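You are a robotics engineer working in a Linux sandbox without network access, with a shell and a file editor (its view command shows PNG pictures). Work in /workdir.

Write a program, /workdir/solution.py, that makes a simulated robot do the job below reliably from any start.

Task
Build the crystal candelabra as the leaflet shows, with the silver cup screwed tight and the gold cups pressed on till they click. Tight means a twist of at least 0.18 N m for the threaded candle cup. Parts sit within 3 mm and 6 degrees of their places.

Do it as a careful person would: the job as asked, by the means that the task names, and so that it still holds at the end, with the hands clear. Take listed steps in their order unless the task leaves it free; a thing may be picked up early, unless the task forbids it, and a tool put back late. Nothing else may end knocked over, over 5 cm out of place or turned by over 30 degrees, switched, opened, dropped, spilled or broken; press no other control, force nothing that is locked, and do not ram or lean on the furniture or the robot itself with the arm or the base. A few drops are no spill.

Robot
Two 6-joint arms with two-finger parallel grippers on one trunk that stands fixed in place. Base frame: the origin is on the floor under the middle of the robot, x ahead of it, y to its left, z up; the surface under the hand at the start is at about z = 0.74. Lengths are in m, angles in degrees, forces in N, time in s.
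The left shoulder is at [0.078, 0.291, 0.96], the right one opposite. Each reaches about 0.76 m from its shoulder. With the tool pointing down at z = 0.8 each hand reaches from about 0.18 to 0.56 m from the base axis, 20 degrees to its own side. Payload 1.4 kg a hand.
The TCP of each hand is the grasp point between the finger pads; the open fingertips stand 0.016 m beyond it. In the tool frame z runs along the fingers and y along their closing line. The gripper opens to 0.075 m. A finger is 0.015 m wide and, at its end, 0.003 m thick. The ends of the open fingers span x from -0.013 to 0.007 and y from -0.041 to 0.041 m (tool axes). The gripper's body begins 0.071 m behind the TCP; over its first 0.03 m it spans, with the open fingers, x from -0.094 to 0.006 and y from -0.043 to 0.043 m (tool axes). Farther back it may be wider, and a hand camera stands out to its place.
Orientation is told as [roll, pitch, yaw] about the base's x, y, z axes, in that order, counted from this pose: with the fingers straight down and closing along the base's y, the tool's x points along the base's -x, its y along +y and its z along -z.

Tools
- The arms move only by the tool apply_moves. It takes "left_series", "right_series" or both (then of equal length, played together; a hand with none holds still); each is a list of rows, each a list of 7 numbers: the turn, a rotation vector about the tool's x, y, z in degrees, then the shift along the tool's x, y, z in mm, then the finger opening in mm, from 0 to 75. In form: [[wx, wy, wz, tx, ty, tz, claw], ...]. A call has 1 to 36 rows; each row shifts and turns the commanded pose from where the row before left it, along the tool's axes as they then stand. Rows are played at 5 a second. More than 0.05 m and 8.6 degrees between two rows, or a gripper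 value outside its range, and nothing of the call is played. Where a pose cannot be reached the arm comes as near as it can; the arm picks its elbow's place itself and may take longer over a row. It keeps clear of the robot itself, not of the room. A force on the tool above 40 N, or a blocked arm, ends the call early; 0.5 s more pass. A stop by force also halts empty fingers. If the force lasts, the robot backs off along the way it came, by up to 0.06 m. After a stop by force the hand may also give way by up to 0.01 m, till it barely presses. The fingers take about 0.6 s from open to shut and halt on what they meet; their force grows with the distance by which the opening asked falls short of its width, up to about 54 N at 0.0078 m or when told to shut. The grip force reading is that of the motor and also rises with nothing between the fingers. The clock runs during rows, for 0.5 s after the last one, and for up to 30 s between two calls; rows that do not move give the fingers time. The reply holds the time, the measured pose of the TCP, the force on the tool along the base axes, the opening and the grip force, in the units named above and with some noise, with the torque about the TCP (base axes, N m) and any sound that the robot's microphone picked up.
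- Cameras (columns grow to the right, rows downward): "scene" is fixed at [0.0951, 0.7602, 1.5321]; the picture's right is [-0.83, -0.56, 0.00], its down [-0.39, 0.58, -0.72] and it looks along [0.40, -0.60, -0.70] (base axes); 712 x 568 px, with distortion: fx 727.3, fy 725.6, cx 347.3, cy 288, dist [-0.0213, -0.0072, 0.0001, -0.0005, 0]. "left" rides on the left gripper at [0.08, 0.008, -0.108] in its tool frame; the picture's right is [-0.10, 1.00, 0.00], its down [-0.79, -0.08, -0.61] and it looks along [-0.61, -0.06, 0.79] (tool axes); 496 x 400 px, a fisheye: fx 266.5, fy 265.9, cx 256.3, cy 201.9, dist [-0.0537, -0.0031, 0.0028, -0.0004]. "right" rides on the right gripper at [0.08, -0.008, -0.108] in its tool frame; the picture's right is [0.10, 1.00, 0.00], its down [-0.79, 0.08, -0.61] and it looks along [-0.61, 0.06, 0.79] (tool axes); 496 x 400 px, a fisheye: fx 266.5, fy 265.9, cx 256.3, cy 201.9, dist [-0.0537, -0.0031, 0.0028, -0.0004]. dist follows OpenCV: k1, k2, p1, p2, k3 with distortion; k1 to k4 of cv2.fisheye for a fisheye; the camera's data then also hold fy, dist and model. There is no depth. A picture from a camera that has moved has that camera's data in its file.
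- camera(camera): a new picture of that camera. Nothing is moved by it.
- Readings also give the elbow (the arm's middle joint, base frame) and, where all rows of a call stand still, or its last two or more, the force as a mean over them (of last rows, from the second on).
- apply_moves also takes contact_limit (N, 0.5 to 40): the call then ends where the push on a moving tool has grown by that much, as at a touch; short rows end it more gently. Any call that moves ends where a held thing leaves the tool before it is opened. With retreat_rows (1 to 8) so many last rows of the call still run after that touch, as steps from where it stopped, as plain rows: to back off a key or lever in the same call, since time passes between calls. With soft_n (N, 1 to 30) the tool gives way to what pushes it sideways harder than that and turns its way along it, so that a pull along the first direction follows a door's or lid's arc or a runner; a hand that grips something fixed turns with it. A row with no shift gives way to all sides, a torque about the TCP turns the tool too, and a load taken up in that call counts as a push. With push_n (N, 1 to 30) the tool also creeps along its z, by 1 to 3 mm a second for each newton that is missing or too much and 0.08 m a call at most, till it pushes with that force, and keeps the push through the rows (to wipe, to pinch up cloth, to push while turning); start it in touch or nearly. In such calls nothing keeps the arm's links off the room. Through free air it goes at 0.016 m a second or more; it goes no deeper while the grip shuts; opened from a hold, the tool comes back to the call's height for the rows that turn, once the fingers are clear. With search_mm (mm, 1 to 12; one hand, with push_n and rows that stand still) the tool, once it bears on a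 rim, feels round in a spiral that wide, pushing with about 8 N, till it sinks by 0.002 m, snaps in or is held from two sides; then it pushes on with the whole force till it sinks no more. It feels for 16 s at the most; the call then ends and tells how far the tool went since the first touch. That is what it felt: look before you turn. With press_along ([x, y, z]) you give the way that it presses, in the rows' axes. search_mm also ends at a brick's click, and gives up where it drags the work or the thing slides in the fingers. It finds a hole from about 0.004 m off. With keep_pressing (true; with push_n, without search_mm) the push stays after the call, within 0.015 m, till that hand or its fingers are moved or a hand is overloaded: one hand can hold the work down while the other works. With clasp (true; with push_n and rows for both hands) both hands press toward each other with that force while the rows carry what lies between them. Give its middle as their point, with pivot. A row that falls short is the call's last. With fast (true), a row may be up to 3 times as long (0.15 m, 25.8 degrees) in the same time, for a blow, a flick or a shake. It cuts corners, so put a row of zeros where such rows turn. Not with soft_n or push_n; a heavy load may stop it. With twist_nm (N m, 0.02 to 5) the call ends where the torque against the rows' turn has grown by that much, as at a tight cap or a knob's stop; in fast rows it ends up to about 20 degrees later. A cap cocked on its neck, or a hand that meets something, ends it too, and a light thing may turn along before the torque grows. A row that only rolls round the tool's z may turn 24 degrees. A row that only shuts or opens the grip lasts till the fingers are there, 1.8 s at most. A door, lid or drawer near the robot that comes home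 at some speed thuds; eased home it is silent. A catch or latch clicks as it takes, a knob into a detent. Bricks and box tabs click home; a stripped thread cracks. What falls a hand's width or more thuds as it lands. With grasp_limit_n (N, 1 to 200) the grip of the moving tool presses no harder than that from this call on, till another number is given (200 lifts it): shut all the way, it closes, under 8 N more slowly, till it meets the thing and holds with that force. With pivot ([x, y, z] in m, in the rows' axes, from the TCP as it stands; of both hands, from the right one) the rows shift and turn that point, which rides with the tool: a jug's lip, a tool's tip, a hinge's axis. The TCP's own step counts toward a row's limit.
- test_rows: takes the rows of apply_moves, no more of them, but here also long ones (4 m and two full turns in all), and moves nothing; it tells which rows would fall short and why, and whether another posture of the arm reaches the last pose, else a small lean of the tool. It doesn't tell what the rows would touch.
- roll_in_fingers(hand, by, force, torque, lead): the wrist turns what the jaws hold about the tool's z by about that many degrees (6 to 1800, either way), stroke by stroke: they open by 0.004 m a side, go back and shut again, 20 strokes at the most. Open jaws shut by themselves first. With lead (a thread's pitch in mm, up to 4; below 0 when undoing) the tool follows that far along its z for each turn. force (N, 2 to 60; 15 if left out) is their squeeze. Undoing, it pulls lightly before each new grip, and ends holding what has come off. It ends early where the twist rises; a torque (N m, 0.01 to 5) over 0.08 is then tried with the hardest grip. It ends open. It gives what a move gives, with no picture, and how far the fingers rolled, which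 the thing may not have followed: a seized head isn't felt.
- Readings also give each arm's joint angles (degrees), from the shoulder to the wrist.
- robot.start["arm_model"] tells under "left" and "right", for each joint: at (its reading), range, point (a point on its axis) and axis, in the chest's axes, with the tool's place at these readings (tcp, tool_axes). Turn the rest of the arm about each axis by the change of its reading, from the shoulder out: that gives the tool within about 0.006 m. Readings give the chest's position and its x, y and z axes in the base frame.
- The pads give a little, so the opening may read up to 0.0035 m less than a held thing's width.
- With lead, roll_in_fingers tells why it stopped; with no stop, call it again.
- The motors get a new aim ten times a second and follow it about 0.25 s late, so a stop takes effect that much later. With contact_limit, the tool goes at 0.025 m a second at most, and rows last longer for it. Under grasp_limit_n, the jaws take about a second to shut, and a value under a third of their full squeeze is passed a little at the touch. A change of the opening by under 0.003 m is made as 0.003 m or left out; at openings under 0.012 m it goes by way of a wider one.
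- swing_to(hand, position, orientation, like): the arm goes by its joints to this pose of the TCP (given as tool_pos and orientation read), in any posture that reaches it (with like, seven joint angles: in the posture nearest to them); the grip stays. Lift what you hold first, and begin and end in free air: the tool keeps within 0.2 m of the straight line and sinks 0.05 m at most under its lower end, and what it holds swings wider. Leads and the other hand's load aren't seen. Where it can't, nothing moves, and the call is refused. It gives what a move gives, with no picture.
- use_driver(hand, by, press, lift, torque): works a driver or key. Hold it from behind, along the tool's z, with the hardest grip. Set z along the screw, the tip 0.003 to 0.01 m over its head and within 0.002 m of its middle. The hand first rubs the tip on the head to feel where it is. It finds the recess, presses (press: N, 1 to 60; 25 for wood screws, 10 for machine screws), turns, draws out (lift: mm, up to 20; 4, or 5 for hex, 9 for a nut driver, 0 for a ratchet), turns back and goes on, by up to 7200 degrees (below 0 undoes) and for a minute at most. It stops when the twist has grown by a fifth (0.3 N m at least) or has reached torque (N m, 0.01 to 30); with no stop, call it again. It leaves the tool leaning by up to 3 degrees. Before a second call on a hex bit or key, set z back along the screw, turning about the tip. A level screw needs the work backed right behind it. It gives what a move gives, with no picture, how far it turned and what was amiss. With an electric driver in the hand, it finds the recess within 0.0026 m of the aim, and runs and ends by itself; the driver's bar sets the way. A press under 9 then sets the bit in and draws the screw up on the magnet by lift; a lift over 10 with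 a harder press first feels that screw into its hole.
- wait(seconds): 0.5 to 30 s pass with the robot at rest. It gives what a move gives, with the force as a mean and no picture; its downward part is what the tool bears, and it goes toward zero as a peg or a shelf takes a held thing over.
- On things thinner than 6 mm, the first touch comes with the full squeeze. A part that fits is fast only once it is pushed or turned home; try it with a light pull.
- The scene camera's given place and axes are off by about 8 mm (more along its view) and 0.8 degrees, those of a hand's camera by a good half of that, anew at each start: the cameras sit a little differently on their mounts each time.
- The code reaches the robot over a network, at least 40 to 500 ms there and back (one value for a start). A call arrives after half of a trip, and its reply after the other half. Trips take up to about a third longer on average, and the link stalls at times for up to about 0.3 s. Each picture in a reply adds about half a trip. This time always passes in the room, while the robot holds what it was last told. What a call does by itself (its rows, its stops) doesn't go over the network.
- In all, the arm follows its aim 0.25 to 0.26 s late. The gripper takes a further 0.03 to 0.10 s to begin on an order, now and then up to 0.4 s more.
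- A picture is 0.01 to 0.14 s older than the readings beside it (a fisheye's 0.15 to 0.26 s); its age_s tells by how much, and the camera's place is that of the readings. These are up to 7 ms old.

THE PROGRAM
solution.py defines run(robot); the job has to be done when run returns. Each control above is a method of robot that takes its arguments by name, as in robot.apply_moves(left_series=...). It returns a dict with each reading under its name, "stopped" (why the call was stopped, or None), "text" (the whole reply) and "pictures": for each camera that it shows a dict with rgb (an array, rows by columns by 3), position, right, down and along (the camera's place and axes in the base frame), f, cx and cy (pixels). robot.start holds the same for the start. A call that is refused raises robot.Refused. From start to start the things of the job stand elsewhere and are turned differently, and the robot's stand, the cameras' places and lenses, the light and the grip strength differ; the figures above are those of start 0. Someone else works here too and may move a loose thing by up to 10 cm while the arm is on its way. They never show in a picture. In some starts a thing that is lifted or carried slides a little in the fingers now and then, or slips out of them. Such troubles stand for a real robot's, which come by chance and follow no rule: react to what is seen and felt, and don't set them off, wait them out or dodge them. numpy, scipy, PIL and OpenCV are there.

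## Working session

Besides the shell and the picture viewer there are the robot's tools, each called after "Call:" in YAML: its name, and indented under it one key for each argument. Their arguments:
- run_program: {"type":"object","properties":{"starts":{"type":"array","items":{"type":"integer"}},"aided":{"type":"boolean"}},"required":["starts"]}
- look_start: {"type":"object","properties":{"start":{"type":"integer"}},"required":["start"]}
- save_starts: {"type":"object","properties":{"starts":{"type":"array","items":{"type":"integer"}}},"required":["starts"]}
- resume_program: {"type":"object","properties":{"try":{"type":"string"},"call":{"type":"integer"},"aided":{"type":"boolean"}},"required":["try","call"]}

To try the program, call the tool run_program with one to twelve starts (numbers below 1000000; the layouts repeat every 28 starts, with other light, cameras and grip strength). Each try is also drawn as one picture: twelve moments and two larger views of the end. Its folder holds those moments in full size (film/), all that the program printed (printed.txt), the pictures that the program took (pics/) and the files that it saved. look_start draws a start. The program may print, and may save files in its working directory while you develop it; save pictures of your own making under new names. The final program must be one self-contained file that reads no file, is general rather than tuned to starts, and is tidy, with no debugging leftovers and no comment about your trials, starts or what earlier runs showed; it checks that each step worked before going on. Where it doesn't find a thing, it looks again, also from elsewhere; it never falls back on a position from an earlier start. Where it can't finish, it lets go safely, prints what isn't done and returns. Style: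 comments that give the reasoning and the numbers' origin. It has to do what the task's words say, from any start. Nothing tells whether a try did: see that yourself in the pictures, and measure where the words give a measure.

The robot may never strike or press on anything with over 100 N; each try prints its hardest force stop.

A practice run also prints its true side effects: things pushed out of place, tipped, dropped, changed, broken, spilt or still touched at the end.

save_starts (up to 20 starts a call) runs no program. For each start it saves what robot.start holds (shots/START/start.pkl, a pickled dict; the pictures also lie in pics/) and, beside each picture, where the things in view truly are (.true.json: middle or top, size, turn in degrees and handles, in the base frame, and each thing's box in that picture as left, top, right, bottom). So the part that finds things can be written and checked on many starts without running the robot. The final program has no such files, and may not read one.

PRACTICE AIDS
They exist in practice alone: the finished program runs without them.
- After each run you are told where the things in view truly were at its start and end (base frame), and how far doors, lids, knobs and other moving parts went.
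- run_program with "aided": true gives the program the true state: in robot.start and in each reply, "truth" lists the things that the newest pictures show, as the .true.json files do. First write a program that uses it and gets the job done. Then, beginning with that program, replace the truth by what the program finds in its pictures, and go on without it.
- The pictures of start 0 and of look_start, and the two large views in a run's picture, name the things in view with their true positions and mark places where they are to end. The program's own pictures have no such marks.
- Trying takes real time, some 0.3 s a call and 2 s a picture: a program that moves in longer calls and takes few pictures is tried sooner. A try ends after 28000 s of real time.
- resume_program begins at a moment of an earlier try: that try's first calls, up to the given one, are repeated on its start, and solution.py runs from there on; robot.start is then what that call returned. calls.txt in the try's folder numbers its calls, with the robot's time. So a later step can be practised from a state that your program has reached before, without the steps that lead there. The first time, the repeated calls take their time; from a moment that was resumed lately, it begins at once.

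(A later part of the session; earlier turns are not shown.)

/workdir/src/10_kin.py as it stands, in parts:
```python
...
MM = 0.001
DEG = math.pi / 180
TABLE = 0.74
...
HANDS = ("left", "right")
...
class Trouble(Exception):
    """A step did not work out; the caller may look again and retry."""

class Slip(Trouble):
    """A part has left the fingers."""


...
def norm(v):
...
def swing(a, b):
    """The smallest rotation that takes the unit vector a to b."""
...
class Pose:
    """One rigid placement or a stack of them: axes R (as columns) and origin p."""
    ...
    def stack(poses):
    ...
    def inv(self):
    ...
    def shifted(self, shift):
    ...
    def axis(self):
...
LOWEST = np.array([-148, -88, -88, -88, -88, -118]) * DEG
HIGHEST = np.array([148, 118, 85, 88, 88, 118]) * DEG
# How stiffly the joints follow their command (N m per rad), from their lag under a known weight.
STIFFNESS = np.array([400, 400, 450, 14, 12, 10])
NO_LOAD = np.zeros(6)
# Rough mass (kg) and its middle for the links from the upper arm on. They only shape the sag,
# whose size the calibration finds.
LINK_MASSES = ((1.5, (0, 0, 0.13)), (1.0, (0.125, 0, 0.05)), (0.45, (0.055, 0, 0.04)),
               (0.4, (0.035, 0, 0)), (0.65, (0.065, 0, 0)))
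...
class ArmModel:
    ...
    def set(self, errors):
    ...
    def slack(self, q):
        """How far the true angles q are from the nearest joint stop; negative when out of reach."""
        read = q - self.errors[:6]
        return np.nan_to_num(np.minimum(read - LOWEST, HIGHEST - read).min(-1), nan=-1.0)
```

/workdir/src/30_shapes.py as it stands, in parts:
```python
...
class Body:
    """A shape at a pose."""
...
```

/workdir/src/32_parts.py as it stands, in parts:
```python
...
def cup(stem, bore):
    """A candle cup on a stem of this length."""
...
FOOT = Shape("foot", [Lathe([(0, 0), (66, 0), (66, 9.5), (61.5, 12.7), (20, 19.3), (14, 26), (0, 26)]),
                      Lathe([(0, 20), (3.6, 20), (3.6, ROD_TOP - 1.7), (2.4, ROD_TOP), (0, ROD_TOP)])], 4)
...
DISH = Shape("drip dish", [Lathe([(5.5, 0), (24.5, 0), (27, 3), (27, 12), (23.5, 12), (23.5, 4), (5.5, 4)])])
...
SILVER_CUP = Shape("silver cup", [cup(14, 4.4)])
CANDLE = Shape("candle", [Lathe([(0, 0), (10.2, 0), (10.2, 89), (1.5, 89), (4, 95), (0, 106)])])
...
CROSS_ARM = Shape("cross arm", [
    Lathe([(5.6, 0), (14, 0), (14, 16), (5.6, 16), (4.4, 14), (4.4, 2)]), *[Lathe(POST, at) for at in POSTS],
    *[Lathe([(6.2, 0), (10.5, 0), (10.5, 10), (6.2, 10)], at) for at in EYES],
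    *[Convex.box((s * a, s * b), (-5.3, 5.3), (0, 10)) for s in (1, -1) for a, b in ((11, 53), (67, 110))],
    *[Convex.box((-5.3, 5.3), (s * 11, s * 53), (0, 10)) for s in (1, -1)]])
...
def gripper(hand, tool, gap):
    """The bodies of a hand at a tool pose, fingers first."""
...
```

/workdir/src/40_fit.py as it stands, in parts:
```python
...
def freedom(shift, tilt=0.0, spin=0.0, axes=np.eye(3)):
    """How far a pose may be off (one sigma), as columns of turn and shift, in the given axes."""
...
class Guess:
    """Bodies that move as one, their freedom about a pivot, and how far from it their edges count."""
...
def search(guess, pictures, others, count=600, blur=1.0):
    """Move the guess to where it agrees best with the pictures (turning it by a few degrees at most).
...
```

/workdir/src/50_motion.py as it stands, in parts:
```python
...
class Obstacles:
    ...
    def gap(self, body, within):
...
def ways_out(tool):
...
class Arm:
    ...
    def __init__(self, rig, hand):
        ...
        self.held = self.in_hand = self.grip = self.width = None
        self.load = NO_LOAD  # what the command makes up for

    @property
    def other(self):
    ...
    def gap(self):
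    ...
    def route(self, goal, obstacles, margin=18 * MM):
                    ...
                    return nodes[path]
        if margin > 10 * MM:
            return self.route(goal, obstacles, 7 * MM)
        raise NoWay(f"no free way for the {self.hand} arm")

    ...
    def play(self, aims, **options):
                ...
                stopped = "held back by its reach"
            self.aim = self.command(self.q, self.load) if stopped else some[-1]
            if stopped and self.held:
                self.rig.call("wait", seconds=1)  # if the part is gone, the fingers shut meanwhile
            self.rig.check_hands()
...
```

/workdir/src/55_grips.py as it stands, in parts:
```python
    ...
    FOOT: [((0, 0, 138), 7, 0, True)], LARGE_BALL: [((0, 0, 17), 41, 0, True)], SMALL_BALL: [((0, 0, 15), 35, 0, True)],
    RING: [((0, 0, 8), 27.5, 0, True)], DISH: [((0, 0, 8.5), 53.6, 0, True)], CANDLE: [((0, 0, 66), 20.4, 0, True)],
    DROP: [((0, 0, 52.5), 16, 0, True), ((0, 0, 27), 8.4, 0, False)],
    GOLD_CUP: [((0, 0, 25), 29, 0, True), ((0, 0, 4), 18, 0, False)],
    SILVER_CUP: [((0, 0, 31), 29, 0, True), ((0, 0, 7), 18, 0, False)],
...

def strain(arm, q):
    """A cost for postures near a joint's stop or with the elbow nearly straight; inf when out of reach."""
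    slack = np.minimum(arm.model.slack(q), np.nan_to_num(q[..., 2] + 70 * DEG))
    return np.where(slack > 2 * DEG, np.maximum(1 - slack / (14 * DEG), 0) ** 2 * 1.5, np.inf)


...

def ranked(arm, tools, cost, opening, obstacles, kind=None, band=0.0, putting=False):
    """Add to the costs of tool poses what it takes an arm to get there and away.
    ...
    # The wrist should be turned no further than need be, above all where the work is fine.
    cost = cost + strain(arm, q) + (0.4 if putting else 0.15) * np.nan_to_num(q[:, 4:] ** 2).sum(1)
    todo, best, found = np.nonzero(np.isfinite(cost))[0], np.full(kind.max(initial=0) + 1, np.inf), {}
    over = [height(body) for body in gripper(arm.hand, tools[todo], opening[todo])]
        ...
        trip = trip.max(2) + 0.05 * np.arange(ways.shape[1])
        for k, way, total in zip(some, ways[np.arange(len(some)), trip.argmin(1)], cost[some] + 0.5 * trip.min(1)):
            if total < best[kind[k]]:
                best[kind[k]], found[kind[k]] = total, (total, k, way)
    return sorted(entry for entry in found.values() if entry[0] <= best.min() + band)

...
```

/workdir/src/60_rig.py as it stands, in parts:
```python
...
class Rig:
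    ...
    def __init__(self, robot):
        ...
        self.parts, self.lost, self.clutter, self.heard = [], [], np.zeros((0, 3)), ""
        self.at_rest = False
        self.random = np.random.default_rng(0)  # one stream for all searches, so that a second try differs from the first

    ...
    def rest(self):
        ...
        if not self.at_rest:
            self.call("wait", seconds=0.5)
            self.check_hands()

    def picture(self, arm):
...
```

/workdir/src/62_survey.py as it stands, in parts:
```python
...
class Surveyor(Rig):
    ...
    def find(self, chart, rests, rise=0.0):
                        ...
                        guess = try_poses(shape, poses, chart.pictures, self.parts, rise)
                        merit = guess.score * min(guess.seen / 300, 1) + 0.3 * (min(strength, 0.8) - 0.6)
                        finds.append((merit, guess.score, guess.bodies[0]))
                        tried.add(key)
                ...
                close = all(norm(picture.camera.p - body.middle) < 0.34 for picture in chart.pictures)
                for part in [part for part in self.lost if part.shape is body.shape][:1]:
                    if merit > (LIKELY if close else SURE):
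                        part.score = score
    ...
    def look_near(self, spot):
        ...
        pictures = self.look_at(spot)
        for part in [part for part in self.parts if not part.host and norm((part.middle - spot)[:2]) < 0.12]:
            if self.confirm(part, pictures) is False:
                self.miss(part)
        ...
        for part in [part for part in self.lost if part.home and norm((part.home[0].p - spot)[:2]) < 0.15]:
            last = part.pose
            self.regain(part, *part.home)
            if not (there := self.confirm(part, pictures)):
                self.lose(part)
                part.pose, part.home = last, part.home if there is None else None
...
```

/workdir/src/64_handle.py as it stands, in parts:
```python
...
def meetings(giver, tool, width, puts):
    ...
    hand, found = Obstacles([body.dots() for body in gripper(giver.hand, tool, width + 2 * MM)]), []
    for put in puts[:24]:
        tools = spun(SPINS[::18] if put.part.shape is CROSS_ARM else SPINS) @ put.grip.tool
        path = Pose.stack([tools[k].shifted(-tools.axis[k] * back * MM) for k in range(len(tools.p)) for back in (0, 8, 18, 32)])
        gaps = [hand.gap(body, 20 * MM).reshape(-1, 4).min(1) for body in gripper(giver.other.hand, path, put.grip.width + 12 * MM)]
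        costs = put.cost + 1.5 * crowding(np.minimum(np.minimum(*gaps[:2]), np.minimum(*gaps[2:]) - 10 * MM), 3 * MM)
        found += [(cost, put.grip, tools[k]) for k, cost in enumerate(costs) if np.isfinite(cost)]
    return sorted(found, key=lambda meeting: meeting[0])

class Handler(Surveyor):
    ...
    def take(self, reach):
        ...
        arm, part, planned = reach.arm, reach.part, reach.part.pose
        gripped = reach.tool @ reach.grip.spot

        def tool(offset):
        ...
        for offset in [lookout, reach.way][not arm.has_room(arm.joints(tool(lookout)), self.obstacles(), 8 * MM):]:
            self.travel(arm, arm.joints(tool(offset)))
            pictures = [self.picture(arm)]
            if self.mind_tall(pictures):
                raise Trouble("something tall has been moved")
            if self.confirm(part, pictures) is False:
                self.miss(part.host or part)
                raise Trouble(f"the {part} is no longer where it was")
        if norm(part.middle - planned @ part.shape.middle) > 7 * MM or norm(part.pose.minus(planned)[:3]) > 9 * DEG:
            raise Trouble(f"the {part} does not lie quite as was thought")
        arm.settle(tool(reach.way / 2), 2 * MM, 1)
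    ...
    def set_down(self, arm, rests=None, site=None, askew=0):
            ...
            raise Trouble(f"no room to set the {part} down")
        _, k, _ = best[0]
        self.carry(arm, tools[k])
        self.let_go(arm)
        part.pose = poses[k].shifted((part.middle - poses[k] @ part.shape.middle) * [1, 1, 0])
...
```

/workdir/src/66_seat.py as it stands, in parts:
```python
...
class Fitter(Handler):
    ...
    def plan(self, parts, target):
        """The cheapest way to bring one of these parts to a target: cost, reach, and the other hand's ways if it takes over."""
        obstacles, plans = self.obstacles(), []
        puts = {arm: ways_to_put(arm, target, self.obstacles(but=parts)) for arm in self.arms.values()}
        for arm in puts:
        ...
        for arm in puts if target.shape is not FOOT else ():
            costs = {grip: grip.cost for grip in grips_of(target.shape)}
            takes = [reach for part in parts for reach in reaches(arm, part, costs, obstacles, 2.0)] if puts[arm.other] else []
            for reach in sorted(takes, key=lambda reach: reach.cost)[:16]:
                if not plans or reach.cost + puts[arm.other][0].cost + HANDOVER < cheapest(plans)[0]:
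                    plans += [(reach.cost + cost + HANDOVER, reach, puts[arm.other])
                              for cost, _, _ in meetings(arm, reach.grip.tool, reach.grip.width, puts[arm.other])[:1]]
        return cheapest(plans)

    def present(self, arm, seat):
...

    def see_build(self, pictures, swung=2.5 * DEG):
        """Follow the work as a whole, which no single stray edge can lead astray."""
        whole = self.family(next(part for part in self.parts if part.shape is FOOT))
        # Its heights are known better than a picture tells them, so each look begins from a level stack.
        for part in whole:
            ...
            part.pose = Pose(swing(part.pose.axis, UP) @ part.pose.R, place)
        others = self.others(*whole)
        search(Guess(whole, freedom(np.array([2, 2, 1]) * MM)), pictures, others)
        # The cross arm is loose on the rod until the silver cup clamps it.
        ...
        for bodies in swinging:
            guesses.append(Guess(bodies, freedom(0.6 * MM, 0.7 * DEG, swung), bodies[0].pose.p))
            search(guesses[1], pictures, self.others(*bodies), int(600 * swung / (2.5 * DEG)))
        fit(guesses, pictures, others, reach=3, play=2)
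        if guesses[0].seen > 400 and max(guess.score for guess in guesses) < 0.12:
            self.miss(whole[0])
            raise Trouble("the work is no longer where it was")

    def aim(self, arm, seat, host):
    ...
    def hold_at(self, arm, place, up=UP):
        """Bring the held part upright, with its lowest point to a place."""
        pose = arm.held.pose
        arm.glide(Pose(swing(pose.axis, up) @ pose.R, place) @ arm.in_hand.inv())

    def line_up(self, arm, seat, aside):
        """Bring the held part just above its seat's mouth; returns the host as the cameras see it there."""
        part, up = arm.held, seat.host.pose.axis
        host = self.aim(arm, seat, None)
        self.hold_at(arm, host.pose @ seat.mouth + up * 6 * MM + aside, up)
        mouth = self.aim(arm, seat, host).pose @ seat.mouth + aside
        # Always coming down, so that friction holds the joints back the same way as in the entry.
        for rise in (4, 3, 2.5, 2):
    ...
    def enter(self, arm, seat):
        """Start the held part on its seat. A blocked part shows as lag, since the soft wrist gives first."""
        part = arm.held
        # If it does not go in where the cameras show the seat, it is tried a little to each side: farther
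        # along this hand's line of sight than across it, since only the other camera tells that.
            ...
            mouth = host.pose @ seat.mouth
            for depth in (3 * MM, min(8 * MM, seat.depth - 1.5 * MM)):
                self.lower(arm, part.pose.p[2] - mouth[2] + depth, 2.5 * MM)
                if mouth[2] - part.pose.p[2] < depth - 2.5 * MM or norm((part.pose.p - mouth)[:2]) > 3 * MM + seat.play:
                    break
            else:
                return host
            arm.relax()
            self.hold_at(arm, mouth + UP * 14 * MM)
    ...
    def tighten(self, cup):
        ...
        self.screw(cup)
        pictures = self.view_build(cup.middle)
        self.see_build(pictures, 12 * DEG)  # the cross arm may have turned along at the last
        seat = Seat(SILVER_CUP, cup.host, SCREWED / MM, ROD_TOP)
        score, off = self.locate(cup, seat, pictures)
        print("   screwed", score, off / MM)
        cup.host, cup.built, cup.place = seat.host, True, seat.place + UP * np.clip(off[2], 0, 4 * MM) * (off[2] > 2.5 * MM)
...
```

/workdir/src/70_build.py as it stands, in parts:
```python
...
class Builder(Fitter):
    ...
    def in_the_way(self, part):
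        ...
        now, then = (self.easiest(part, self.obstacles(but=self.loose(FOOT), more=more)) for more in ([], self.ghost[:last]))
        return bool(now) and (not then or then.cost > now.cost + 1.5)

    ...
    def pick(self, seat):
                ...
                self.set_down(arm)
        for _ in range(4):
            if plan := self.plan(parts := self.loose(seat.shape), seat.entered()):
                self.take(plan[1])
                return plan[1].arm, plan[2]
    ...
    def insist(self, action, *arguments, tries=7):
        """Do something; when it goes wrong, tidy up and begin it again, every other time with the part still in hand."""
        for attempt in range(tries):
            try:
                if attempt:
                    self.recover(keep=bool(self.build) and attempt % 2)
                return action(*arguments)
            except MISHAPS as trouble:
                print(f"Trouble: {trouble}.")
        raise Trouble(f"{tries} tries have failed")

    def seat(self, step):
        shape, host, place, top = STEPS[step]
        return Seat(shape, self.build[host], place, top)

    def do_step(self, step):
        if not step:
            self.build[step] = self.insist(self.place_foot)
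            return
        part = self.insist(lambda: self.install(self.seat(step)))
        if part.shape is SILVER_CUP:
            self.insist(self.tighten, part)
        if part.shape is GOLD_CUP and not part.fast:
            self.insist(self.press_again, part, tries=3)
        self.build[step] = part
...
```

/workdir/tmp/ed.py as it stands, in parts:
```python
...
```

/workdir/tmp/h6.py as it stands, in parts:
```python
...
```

```bash
cd /workdir; cp -r src old/src_ctx10; cd tmp; cat > p1.py <<'E'
from ed import edit
edit('10_kin.py',
('''class Slip(Trouble):
    """A part has left the fingers."""
''','''class Surprise(Trouble):
    """A thing is not where it was thought to be; the way that was tried is not at fault."""


class Slip(Surprise):
    """A part has left the fingers."""
'''),
('''HIGHEST = np.array([148, 118, 85, 88, 88, 118]) * DEG
''','''HIGHEST = np.array([148, 118, 85, 88, 88, 118]) * DEG
# The controller keeps the readings within that range; the joints' own stops go by the true angles, which are
# known to about this much.
DOUBT = 2 * DEG
# From here on the elbow is within 2 mm of full stretch, where the force reading runs wild.
STRETCHED = -66 * DEG
'''),
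('''        read = q - self.errors[:6]
        return np.nan_to_num(np.minimum(read - LOWEST, HIGHEST - read).min(-1), nan=-1.0)
''','''        read, true = (np.minimum(angles - LOWEST, HIGHEST - angles).min(-1) for angles in (q - self.errors[:6], q))
        # Near full stretch a millimetre takes twice as much of the elbow's angle as elsewhere, or more.
        return np.nan_to_num(np.minimum.reduce([read, true - DOUBT, (q[..., 2] - STRETCHED) / 2]), nan=-1.0)
'''))
edit('50_motion.py',
('''        self.load = NO_LOAD  # what the command makes up for
''','''        self.load = NO_LOAD  # what the command makes up for
        self.shunned = np.zeros((0, 6))  # postures in which the present step has failed
'''),
('''        self.aim = self.command(self.q, self.load)

    def set_claw''','''        self.play([self.command(self.q, self.load)])

    def set_claw'''))
edit('55_grips.py',
('''def strain(arm, q):
    """A cost for postures near a joint's stop or with the elbow nearly straight; inf when out of reach."""
    slack = np.minimum(arm.model.slack(q), np.nan_to_num(q[..., 2] + 70 * DEG))
    return np.where(slack > 2 * DEG, np.maximum(1 - slack / (14 * DEG), 0) ** 2 * 1.5, np.inf)
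''','''def strain(arm, q, spare=0.0):
    """A cost for postures near the end of an arm's range; inf when out of reach, or with less than this to spare."""
    slack = arm.model.slack(q) - spare
    return np.where(slack > 2 * DEG, np.maximum(1 - slack / (14 * DEG), 0) ** 2 * 1.5, np.inf)
'''),
('''def ranked(arm,''','''def confinement(arm, tools, opening, obstacles):
    """A cost for tool poses in a pocket, such as under the cross arm: by the narrows on the best straight way out."""
    cost = np.zeros(len(opening))
    for k in np.nonzero(arm.clearance(arm.joints(tools), obstacles, opening, within=20 * MM, table=False) < 20 * MM)[0]:
        q = arm.joints(tools[k].shifted(ways_out(tools[k])[:, None] * np.array([15, 30, 45, 60, 85, 110])[:, None] * MM))
        ok, clear = arm.model.slack(q) > 1 * DEG, np.zeros(q.shape[:2])
        clear[ok] = arm.clearance(q[ok], obstacles, opening[k], within=20 * MM, table=False)
        # A way counts as far as it comes out into the open.
        narrows = np.minimum.accumulate(clear, 1)[clear >= 18 * MM].max(initial=0)
        cost[k] = min(crowding(narrows - 2 * MM), 4)
    return cost


def ranked(arm,'''),
('''    cost = cost + strain(arm, q) + (0.4 if putting else 0.15) * np.nan_to_num(q[:, 4:] ** 2).sum(1)
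''','''    # There it also has to be able to right a part that sits a few degrees off in the fingers.
    cost = cost + strain(arm, q, 2 * DEG * putting) + (0.4 if putting else 0.15) * np.nan_to_num(q[:, 4:] ** 2).sum(1)
    cost += 3 * np.exp(-(cdist(np.nan_to_num(q) * JOINT_LEVERS, arm.shunned * JOINT_LEVERS) / 0.1) ** 2).sum(1)
'''),
('''        for k, way, total in zip(some, ways[np.arange(len(some)), trip.argmin(1)], cost[some] + 0.5 * trip.min(1)):
            if total < best[kind[k]]:
                best[kind[k]], found[kind[k]] = total, (total, k, way)
''','''        totals, ways = cost[some] + 0.5 * trip.min(1), ways[np.arange(len(some)), trip.argmin(1)]
        for i in np.argsort(totals):
            k, total = some[i], totals[i]
            if not putting and total < min(best[kind[k]], best.min() + band):
                total += confinement(arm, tools[k].shifted(ways[i]), opening[k], obstacles)
            if total < best[kind[k]]:
                best[kind[k]], found[kind[k]] = total, (total, k, ways[i])
'''),
('''RING: [((0, 0, 8), 27.5, 0, True)], DISH: [((0, 0, 8.5), 53.6, 0, True)], CANDLE: [((0, 0, 66), 20.4, 0, True)],
''','''RING: [((0, 0, 8), 27.5, 0, True)], DISH: [((0, 0, 8.5), 53.6, 0, True)],
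    CANDLE: [((0, 0, 66), 20.4, 0, True), ((0, 0, 42), 20.4, 0, True)],
'''))
edit('55_grips.py',
('''def confinement(arm, tools, opening, obstacles):
    """A cost for tool poses in a pocket, such as under the cross arm: by the narrows on the best straight way out."""
    cost = np.zeros(len(opening))
    for k in np.nonzero(arm.clearance(arm.joints(tools), obstacles, opening, within=20 * MM, table=False) < 20 * MM)[0]:
        q = arm.joints(tools[k].shifted(ways_out(tools[k])[:, None] * np.array([15, 30, 45, 60, 85, 110])[:, None] * MM))
        ok, clear = arm.model.slack(q) > 1 * DEG, np.zeros(q.shape[:2])
        clear[ok] = arm.clearance(q[ok], obstacles, opening[k], within=20 * MM, table=False)
        # A way counts as far as it comes out into the open.
        narrows = np.minimum.accumulate(clear, 1)[clear >= 18 * MM].max(initial=0)
        cost[k] = min(crowding(narrows - 2 * MM), 4)
    return cost
''','''def confinement(arm, tool, opening, obstacles):
    """A cost for a tool pose in a pocket, such as under the cross arm: by the narrows on the best straight way into the open."""
    if arm.clearance(arm.joints(tool)[None], obstacles, opening, within=20 * MM, table=False)[0] > 18 * MM:
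        return 0.0
    q = arm.joints(tool.shifted(ways_out(tool)[:, None] * np.array([15, 30, 45, 60, 85, 110])[:, None] * MM))
    ok, clear = arm.model.slack(q) > 1 * DEG, np.zeros(q.shape[:2])
    clear[ok] = arm.clearance(q[ok], obstacles, opening, within=20 * MM, table=False)
    return min(crowding(np.minimum.accumulate(clear, 1)[clear > 18 * MM].max(initial=0) - 2 * MM), 4)
'''))
edit('60_rig.py',
('''        self.at_rest = False
''','''        self.at_rest, self.attempt = False, None  # the latter: the arm and the posture last chosen for a grip
'''),
('''            self.call("wait", seconds=0.5)
            self.check_hands()
''','''            if self.call("wait", seconds=0.5):  # a stop makes the measured pose the commanded one
                for arm in self.arms.values():
                    arm.aim = arm.command(arm.q, arm.load)
            self.check_hands()
'''))
edit('62_survey.py',
('''                        merit = guess.score * min(guess.seen / 300, 1) + 0.3 * (min(strength, 0.8) - 0.6)
''','''                        # A ball that lies aslant looks much like an upright one, and is much rarer.
                        merit = guess.score * min(guess.seen / 300, 1) * (1 if tilt in LAID_OUT[shape] else 0.85)
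                        merit += 0.3 * (min(strength, 0.8) - 0.6)
'''),
('''                for part in [part for part in self.lost if part.shape is body.shape][:1]:
''','''                alike = [part for part in self.lost if part.shape is body.shape]
                for part in sorted(alike, key=lambda part: norm(part.middle - body.middle) if part.pose else 1)[:1]:
'''),
('''        for part in [part for part in self.parts if not part.host and norm((part.middle - spot)[:2]) < 0.12]:
''','''        for part in [part for part in self.parts if not part.host and not part.built and norm((part.middle - spot)[:2]) < 0.12]:
'''),
('''            last = part.pose
            self.regain(part, *part.home)
            if not (there := self.confirm(part, pictures)):
''','''            last, taken = part.pose, any(overlap(Body(part.shape, part.home[0]), other) for other in self.others(part.home[1]))
            self.regain(part, *part.home)
            if not (there := not taken and self.confirm(part, pictures)):
'''))
edit('64_handle.py',
('''        gripped = reach.tool @ reach.grip.spot
''','''        gripped, self.attempt = reach.tool @ reach.grip.spot, (arm, arm.joints(reach.tool))
'''),
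('raise Trouble("something tall','raise Surprise("something tall'),
('raise Trouble(f"the {part} is no longer','raise Surprise(f"the {part} is no longer'),
('raise Trouble(f"the {part} does not lie','raise Surprise(f"the {part} does not lie'),
('''        _, k, _ = best[0]
''','''        _, k, _ = best[0]
        self.attempt = arm, arm.joints(tools[k])
'''))
edit('66_seat.py',
('''        if put:
            self.travel''','''        if put:
            self.attempt = arm, arm.joints(put.tool)
            self.travel'''),
('''    def see_build(self, pictures, swung=2.5 * DEG):
        """Follow the work as a whole, which no single stray edge can lead astray."""
        whole = self.family(next(part for part in self.parts if part.shape is FOOT))
''','''    def see_build(self, pictures, again=False):
        """Follow the work as a whole, which no single stray edge can lead astray."""
        whole = self.family(next(part for part in self.parts if part.shape is FOOT))
'''),
('''        others = self.others(*whole)
        search(Guess(whole''','''        others, before = self.others(*whole), [part.pose for part in whole]
        search(Guess(whole'''),
('''            guesses.append(Guess(bodies, freedom(0.6 * MM, 0.7 * DEG, swung), bodies[0].pose.p))
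            search(guesses[1], pictures, self.others(*bodies), int(600 * swung / (2.5 * DEG)))
        fit(guesses, pictures, others, reach=3, play=2)
        if guesses[0].seen > 400 and max(guess.score for guess in guesses) < 0.12:
            self.miss(whole[0])
            raise Trouble("the work is no longer where it was")
''','''            guesses.append(Guess(bodies, freedom(0.6 * MM, 0.7 * DEG, 2.5 * DEG), bodies[0].pose.p))
            search(guesses[1], pictures, self.others(*bodies))
        fit(guesses, pictures, others, reach=3, play=2)
        if swinging and guesses[1].score < 0.25 and not again:
            for part, pose in zip(whole, before):
                part.pose = pose
            self.find_swing(swinging[0][0], pictures)
            self.see_build(pictures, True)
        elif guesses[0].seen > 400 and max(guess.score for guess in guesses) < 0.12:
            self.miss(whole[0])
            raise Surprise("the work is no longer where it was")
        elif swinging and guesses[1].seen > 1000 and guesses[1].score < 0.12:
            raise Trouble("the cross arm does not show on the rod")

    def find_swing(self, cross, pictures):
        """See how far the cross arm has been turned about the rod."""
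        others = self.others(*self.family(cross))
        guesses = [Guess([Body(CROSS_ARM, cross.pose @ spun(angle * DEG))], freedom(1.5 * MM, 0, 2 * DEG), cross.pose.p)
                   for angle in range(-90, 90, 5)]
        best = max(guesses, key=lambda guess: search(guess, pictures, others, 300, 1.5))
        cross.pose = Pose(best.bodies[0].pose.R, cross.pose.p)
'''),
('''        pose = arm.held.pose
        arm.glide(Pose(swing(pose.axis, up) @ pose.R, place) @ arm.in_hand.inv())
''','''        pose = arm.held.pose
        goal = Pose(swing(pose.axis, up) @ pose.R, place) @ arm.in_hand.inv()
        if arm.model.slack(arm.joints(goal)) < 1 * DEG:
            raise Trouble(f"the {arm.hand} arm cannot hold the {arm.held} upright")
        arm.glide(goal)
        if norm(arm.held.pose.p - place) > 8 * MM:
            raise Trouble(f"the {arm.hand} arm is held back")
'''),
('''        host = self.aim(arm, seat, None)
''','''        host = self.aim(arm, seat, None)
        if norm((host.pose @ seat.mouth - part.middle)[:2]) > 20 * MM:
            raise Surprise(f"the place for the {part} is not where it was")
'''),
('''            for depth in (3 * MM, min(8 * MM, seat.depth - 1.5 * MM)):
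                self.lower(arm, part.pose.p[2] - mouth[2] + depth, 2.5 * MM)
                if mouth[2] - part.pose.p[2] < depth - 2.5 * MM or norm((part.pose.p - mouth)[:2]) > 3 * MM + seat.play:
                    break
            else:
                return host
''','''            # Asking for the same depth again adds a newton or two of push, which helps it down a chamfer.
            for depth in (3 * MM, deep, deep, deep):
                self.lower(arm, part.pose.p[2] - mouth[2] + depth, 2.5 * MM)
                gone = mouth[2] - part.pose.p[2]
                if gone < 0.5 * MM or norm((part.pose.p - mouth)[:2]) > 3 * MM + seat.play:
                    break
                if depth == deep and gone > deep - 2.5 * MM:
                    return host
'''),
('''        part = arm.held
        # If it does not go in''','''        part, deep = arm.held, min(8 * MM, seat.depth - 1.5 * MM)
        # If it does not go in'''),
('''        self.see_build(pictures, 12 * DEG)  # the cross arm may have turned along at the last
''',''),
('''        pictures = self.view_build(cup.middle)
        seat = Seat''','''        seat = Seat'''),
('self.locate(cup, seat, pictures)\n        print','self.locate(cup, seat, self.view_build(cup.middle))\n        print'))
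edit('70_build.py',
('''        """Do something; when it goes wrong, tidy up and begin it again, every other time with the part still in hand."""
        for attempt in range(tries):
            try:
                if attempt:
                    self.recover(keep=bool(self.build) and attempt % 2)
                return action(*arguments)
            except MISHAPS as trouble:
                print(f"Trouble: {trouble}.")
        raise Trouble(f"{tries} tries have failed")
''','''        """Do something; when it goes wrong, tidy up and begin it again, every other time with the part still in hand.

        A posture that has failed is shunned from then on. A surprise counts as a third of a try only.
        """
        failures = surprises = 0
        for arm in self.arms.values():
            arm.shunned = arm.shunned[:0]
        while failures + surprises / 3 < tries:
            try:
                self.attempt = None
                if failures or surprises:
                    self.recover(keep=bool(self.build) and (failures % 2 or not failures))
                return action(*arguments)
            except Surprise as trouble:
                print(f"Trouble: {trouble}.")
                surprises += 1
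            except MISHAPS as trouble:
                print(f"Trouble: {trouble}.")
                failures += 1
                for arm, posture in [self.attempt] if self.attempt else []:
                    arm.shunned = np.r_[arm.shunned, [posture]]
        raise Trouble("too many tries have failed")
'''),
('tries=7','tries=8'),
('then.cost > now.cost + 1.5','then.cost > now.cost + 1.2'),
('''        for _ in range(4):
            if plan := self.plan(parts := self.loose(seat.shape), seat.entered()):
''','''        # A part that is very awkward to take where it lies is first moved with whatever grip is easiest.
        for limit in (7, np.inf, np.inf, np.inf):
            if (plan := self.plan(parts := self.loose(seat.shape), seat.entered())) and plan[0] < limit:
'''))
E
python3 p1.py && cd .. && tmp/build.sh src/x_dev.py && cd tmp && export OMP_NUM_THREADS=1 OPENBLAS_NUM_THREADS=1 && time python3 h6.py | grep -v "^   (" | cut -c1-200
```

```text
left [0.31 0.19 0.87] [ 0.18 -0.58 -0.79] [ -1.11   3.08  45.57  28.58 -35.37  -6.06] ([(27.1, 'finger', 'cross arm'), (27.1, 'finger', 'cross arm'), (49.3, 'palm', 'cross arm')], 'slack', 37.4)
right [0.31 0.06 0.9 ] [ 0.32  0.38 -0.86] [55.07 20.95  8.97 31.23 -1.38  5.06] ([(19.2, 'finger', 'drop'), (19.2, 'finger', 'drop'), (28.1, 'finger', 'cross arm')], 'slack', 37.5)
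right [ 0.36 -0.04  0.76] 3.3110367293528435 True
[ 54.86  12.34  40.1    1.2  -40.34  41.14] ([(6.2, 'finger', 'cross arm'), (7.7, 'camera', 'trunk'), (9.9, 'finger', 'cross arm')], 'slack', 42.9)
[ 55.13  22.82  44.48 -13.48 -40.51  41.43] ([(6.8, 'camera', 'trunk'), (8.5, 'finger', 'cross arm'), (10.4, 'finger', 'cross arm')], 'slack', 38.5)
left [0.31 0.25 0.95] [ 0.41 -0.09 -0.91] [-12.34 -19.76  37.27  49.02  -0.4   -0.74] ([(18.5, 'finger', 'gold cup'), (18.7, 'finger', 'gold cup'), (19.4, 'finger', 'o.finger')], 'slack', 37.0)
right [0.36 0.14 0.98] [-0.23  0.8  -0.55] [ 41.89  43.82 -32.62  45.48  48.65 -10.18] ([(33.0, 'finger', 'o.finger'), (36.5, 'palm', 'o.wrist'), (37.2, 'finger', 'o.palm')], 'slack', 16.7)Traceback (most recent call last):
  File "/workdir/tmp/h6.py", line 6, in <module>
    seat=rig.seat(ck);c,reach,puts=rig.plan(rig.loose(seat.shape),seat.entered());arm=reach.arm;arm.claw=reach.opening
                      ^^^^^^^^^^^^
TypeError: cannot unpack non-iterable NoneType object

real	0m45.855s
user	0m44.735s
sys	0m0.134s
```

```bash
cd /workdir/tmp; export OMP_NUM_THREADS=1 OPENBLAS_NUM_THREADS=1; python3 - <<'E'
from ed import edit
edit('55_grips.py',('return min(crowding(np.minimum.accumulate(clear, 1)[clear > 18 * MM].max(initial=0) - 2 * MM), 4)','return min(2 * crowding(np.minimum.accumulate(clear, 1)[clear > 18 * MM].max(initial=0) - 4 * MM), 4)'))
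edit('50_motion.py',('''        if margin > 10 * MM:
            return self.route(goal, obstacles, 7 * MM)
''','''        if margin > 5 * MM:
            return self.route(goal, obstacles, 0.45 * margin)
'''))
E
cat > i5.py <<'E'
from fake import *
import cProfile,pstats
for run,ck in (('041_start14',9),('041_start11',15),('041_start13',5),('041_start13',16)):
    rig=fake(run,ck=ck);seat=rig.seat(ck);grips_of(seat.shape)
    pr=cProfile.Profile();t=time.time();pr.enable();plan=rig.plan(rig.loose(seat.shape),seat.entered());pr.disable()
    print(run,seat.shape.name,round(time.time()-t,1),plan and (round(plan[0],1),plan[1].arm.hand,plan[1].grip.pitch,plan[1].grip.place,plan[2] is None))
    st=pstats.Stats(pr).stats
    print({k[2]:(v[0],round(v[3],1)) for k,v in st.items() if k[2] in('confinement','ranked','meetings','ways_to_put','clearance')})
    if plan:
        reach=plan[1];arm=reach.arm;arm.claw=reach.opening;t=time.time()
        try: print(len(arm.route(arm.joints(reach.tool.shifted(reach.way)),rig.obstacles(arm))),time.time()-t)
        except NoWay as e: print(e,time.time()-t)
    for p in rig.loose(seat.shape):
        r=rig.easiest(p,rig.obstacles());print('  easiest',r and round(r.cost,1))
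E
python3 i5.py
```

```text
041_start14 small ball 29.7 (np.float64(3.5), 'left', -18, array([0.  , 0.  , 0.01]), True)
{'meetings': (26, 27.1), 'clearance': (195, 2.5), 'confinement': (71, 0.8), 'ways_to_put': (2, 0.1), 'ranked': (6, 2.6)}
no free way for the left arm 11.80128288269043
  easiest 0.6
041_start11 gold cup 17.9 None
{'meetings': (22, 16.6), 'clearance': (94, 1.3), 'confinement': (32, 0.4), 'ways_to_put': (2, 0.6), 'ranked': (6, 1.3)}
  easiest 0.2
041_start13 drop 1.7 (np.float64(0.7), 'left', 54, array([0.  , 0.  , 0.05]), True)
{'clearance': (287, 1.6), 'confinement': (212, 0.9), 'ways_to_put': (2, 0.2), 'ranked': (18, 1.7)}
4 0.9635262489318848
  easiest 0.5
  easiest 0.4
  easiest 0.4
  easiest 0.5
041_start13 candle 23.6 (np.float64(0.1), 'right', 48, array([0.  , 0.  , 0.07]), True)
{'clearance': (3428, 22.5), 'confinement': (1680, 16.1), 'ways_to_put': (2, 0.2), 'ranked': (14, 23.5)}
3 0.18907809257507324
  easiest 0.1
  easiest 0.1
  easiest 0.1
```

```bash
cd /workdir/tmp; export OMP_NUM_THREADS=1 OPENBLAS_NUM_THREADS=1; python3 - <<'E'
from ed import edit
edit('66_seat.py',('''            costs = {grip: grip.cost for grip in grips_of(target.shape)}
            takes = [reach for part in parts for reach in reaches(arm, part, costs, obstacles, 2.0)] if puts[arm.other] else []
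            for reach in sorted(takes, key=lambda reach: reach.cost)[:16]:
                if not plans or reach.cost + puts[arm.other][0].cost + HANDOVER < cheapest(plans)[0]:
                    plans += [(reach.cost + cost + HANDOVER, reach, puts[arm.other])
                              for cost, _, _ in meetings(arm, reach.grip.tool, reach.grip.width, puts[arm.other])[:1]]
        return cheapest(plans)
''','''            least = HANDOVER + min([put.cost for put in puts[arm.other]], default=np.inf)
            costs = {grip: grip.cost for grip in grips_of(target.shape) if least < best()}
            takes = [reach for part in parts for reach in reaches(arm, part, costs, obstacles, 2.0)]
            for reach in sorted(takes, key=lambda reach: reach.cost)[:16]:
                if reach.cost + least + 0.2 < best():
                    plans += [(reach.cost + cost + HANDOVER, reach, puts[arm.other])
                              for cost, _, _ in meetings(arm, reach.grip.tool, reach.grip.width, puts[arm.other])[:1]]
        return cheapest(plans)
'''),
('''        obstacles, plans = self.obstacles(), []
''','''        def best():
            return min([cost for cost, _, _ in plans], default=np.inf)

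        obstacles, plans = self.obstacles(), []
'''))
edit('64_handle.py',('''    for put in puts[:24]:
        tools = spun(SPINS[::18] if put.part.shape is CROSS_ARM else SPINS) @ put.grip.tool
        path = Pose.stack([tools[k].shifted(-tools.axis[k] * back * MM) for k in range(len(tools.p)) for back in (0, 8, 18, 32)])
        gaps = [hand.gap(body, 20 * MM).reshape(-1, 4).min(1) for body in gripper(giver.other.hand, path, put.grip.width + 12 * MM)]
        costs = put.cost + 1.5 * crowding(np.minimum(np.minimum(*gaps[:2]), np.minimum(*gaps[2:]) - 10 * MM), 3 * MM)
        found += [(cost, put.grip, tools[k]) for k, cost in enumerate(costs) if np.isfinite(cost)]
''','''    for put in puts[:40]:
        tools = spun(SPINS[::18] if put.part.shape is CROSS_ARM else SPINS) @ put.grip.tool
        clear = np.full(len(tools.p), 9 * MM)
        for back in np.array([0, 8, 18, 32]) * MM:
            bodies = gripper(giver.other.hand, tools.shifted(-tools.axis * back), put.grip.width + 12 * MM)
            for body, margin in zip(bodies, np.array([0, 0, 10, 10]) * MM):
                if len(live := np.nonzero(clear > 3 * MM)[0]):
                    clear[live] = np.minimum(clear[live], hand.gap(Body(body.shape, body.pose[live]), 9 * MM + margin) - margin)
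        costs = put.cost + 1.5 * crowding(clear, 3 * MM)
        found += [(cost, put.grip, tools[k]) for k, cost in enumerate(costs) if np.isfinite(cost)]
'''))
E
sed -i 's/try: print(len(arm.route.*/try: rig.travel(arm,arm.joints(reach.tool.shifted(reach.way)));print("travelled",time.time()-t)/' i5.py; python3 i5.py
```

```text
041_start14 small ball 7.5 (np.float64(3.5), 'left', -18, array([0.  , 0.  , 0.01]), True)
{'clearance': (195, 2.5), 'confinement': (71, 0.8), 'ways_to_put': (2, 0.2), 'ranked': (6, 2.6), 'meetings': (23, 4.9)}
travelled 0.4250800609588623
  easiest 0.6
041_start11 gold cup 4.9 None
{'clearance': (94, 1.4), 'confinement': (32, 0.5), 'ways_to_put': (2, 0.7), 'ranked': (6, 1.5), 'meetings': (22, 3.4)}
  easiest 0.2
041_start13 drop 0.4 (np.float64(0.7), 'left', 54, array([0.  , 0.  , 0.05]), True)
{'clearance': (33, 0.3), 'confinement': (5, 0.0), 'ways_to_put': (2, 0.2), 'ranked': (10, 0.4)}
travelled 1.0477163791656494
  easiest 0.5
  easiest 0.4
  easiest 0.4
  easiest 0.5
041_start13 candle 0.7 (np.float64(0.1), 'right', 48, array([0.  , 0.  , 0.07]), True)
{'clearance': (40, 0.6), 'confinement': (5, 0.1), 'ways_to_put': (2, 0.2), 'ranked': (8, 0.6)}
travelled 0.20000958442687988
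  easiest 0.1
  easiest 0.1
  easiest 0.1
```

```bash
cd /workdir/tmp; export OMP_NUM_THREADS=1 OPENBLAS_NUM_THREADS=1; cat > i6.py <<'E'
from fake import *
rig=fake('041_start13',ck=14);arm=rig.arms['left'];e=arm.model.errors.copy();print(e[:6]/DEG)
for off in (-3,0,3,6):
    e[3]=off*DEG;arm.model.set(e);out=[]
    for r in (.30,.33,.35,.37,.38,.39,.395,.41):
        cup=Body(SILVER_CUP,Pose(np.eye(3),[.06+r*.8,.3-r*.6,TABLE+.163]))
        T=stroke_range(arm,cup,Obstacles([]));q=arm.joints(T)
        out.append(f'{r}:{len(T.p)}'+(f'({q[:,3].min()/DEG:.0f},{q[:,2].min()/DEG:.0f})' if len(q) else ''))
    print(off,*out)
for run in sorted(glob.glob('/workdir/runs/0[34][189]_start*/ck_01.pkl')):
    d=pickle.load(open(run,'rb'));p=d['ghost'][0][1][1];print(run[14:-10],p[:2],round(np.hypot(p[0]-.06,abs(p[1])-.3),3),[round(d['arms'][h]['err'][3]/DEG,1) for h in HANDS])
E
python3 i6.py
```

```text
[ 0.34  0.38 -1.03 -0.86 -2.21 -0.77]
-3 0.3:32(66,8) 0.33:31(67,-1) 0.35:31(68,-8) 0.37:31(69,-15) 0.38:31(70,-18) 0.39:31(71,-23) 0.395:31(71,-25) 0.41:14(73,-31)
0 0.3:32(66,8) 0.33:31(67,-1) 0.35:31(68,-8) 0.37:31(69,-15) 0.38:31(70,-18) 0.39:31(71,-23) 0.395:31(71,-25) 0.41:31(73,-32)
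3 0.3:32(66,8) 0.33:31(67,-1) 0.35:31(68,-8) 0.37:31(69,-15) 0.38:31(70,-18) 0.39:31(71,-23) 0.395:31(71,-25) 0.41:31(73,-32)
6 0.3:32(66,8) 0.33:31(67,-1) 0.35:31(68,-8) 0.37:31(69,-15) 0.38:31(70,-18) 0.39:31(71,-23) 0.395:31(71,-25) 0.41:31(73,-32)
038_start1 [0.38 0.08] 0.39 [np.float64(0.7), np.float64(2.2)]
038_start2 [ 0.32 -0.01] 0.392 [np.float64(-1.3), np.float64(1.6)]
038_start3 [0.4  0.12] 0.39 [np.float64(0.1), np.float64(1.3)]
038_start4 [0.32 0.11] 0.322 [np.float64(3.1), np.float64(1.9)]
039_start10 [ 0.32 -0.04] 0.37 [np.float64(4.6), np.float64(1.5)]
039_start5 [ 0.37 -0.07] 0.389 [np.float64(1.4), np.float64(1.7)]
039_start6 [0.32 0.08] 0.341 [np.float64(4.2), np.float64(-1.4)]
039_start7 [0.42 0.15] 0.389 [np.float64(2.2), np.float64(-0.1)]
039_start8 [0.4  0.11] 0.389 [np.float64(3.2), np.float64(2.2)]
039_start9 [ 0.38 -0.07] 0.398 [np.float64(-1.3), np.float64(2.3)]
041_start11 [0.32 0.12] 0.316 [np.float64(3.9), np.float64(-2.2)]
041_start12 [ 0.32 -0.02] 0.386 [np.float64(5.1), np.float64(2.4)]
041_start13 [0.41 0.15] 0.382 [np.float64(-0.9), np.float64(-2.6)]
041_start14 [0.38 0.07] 0.393 [np.float64(2.5), np.float64(1.1)]
041_start15 [ 0.32 -0.12] 0.32 [np.float64(1.5), np.float64(-1.2)]
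041_start16 [0.42 0.15] 0.394 [np.float64(0.8), np.float64(6.1)]
```

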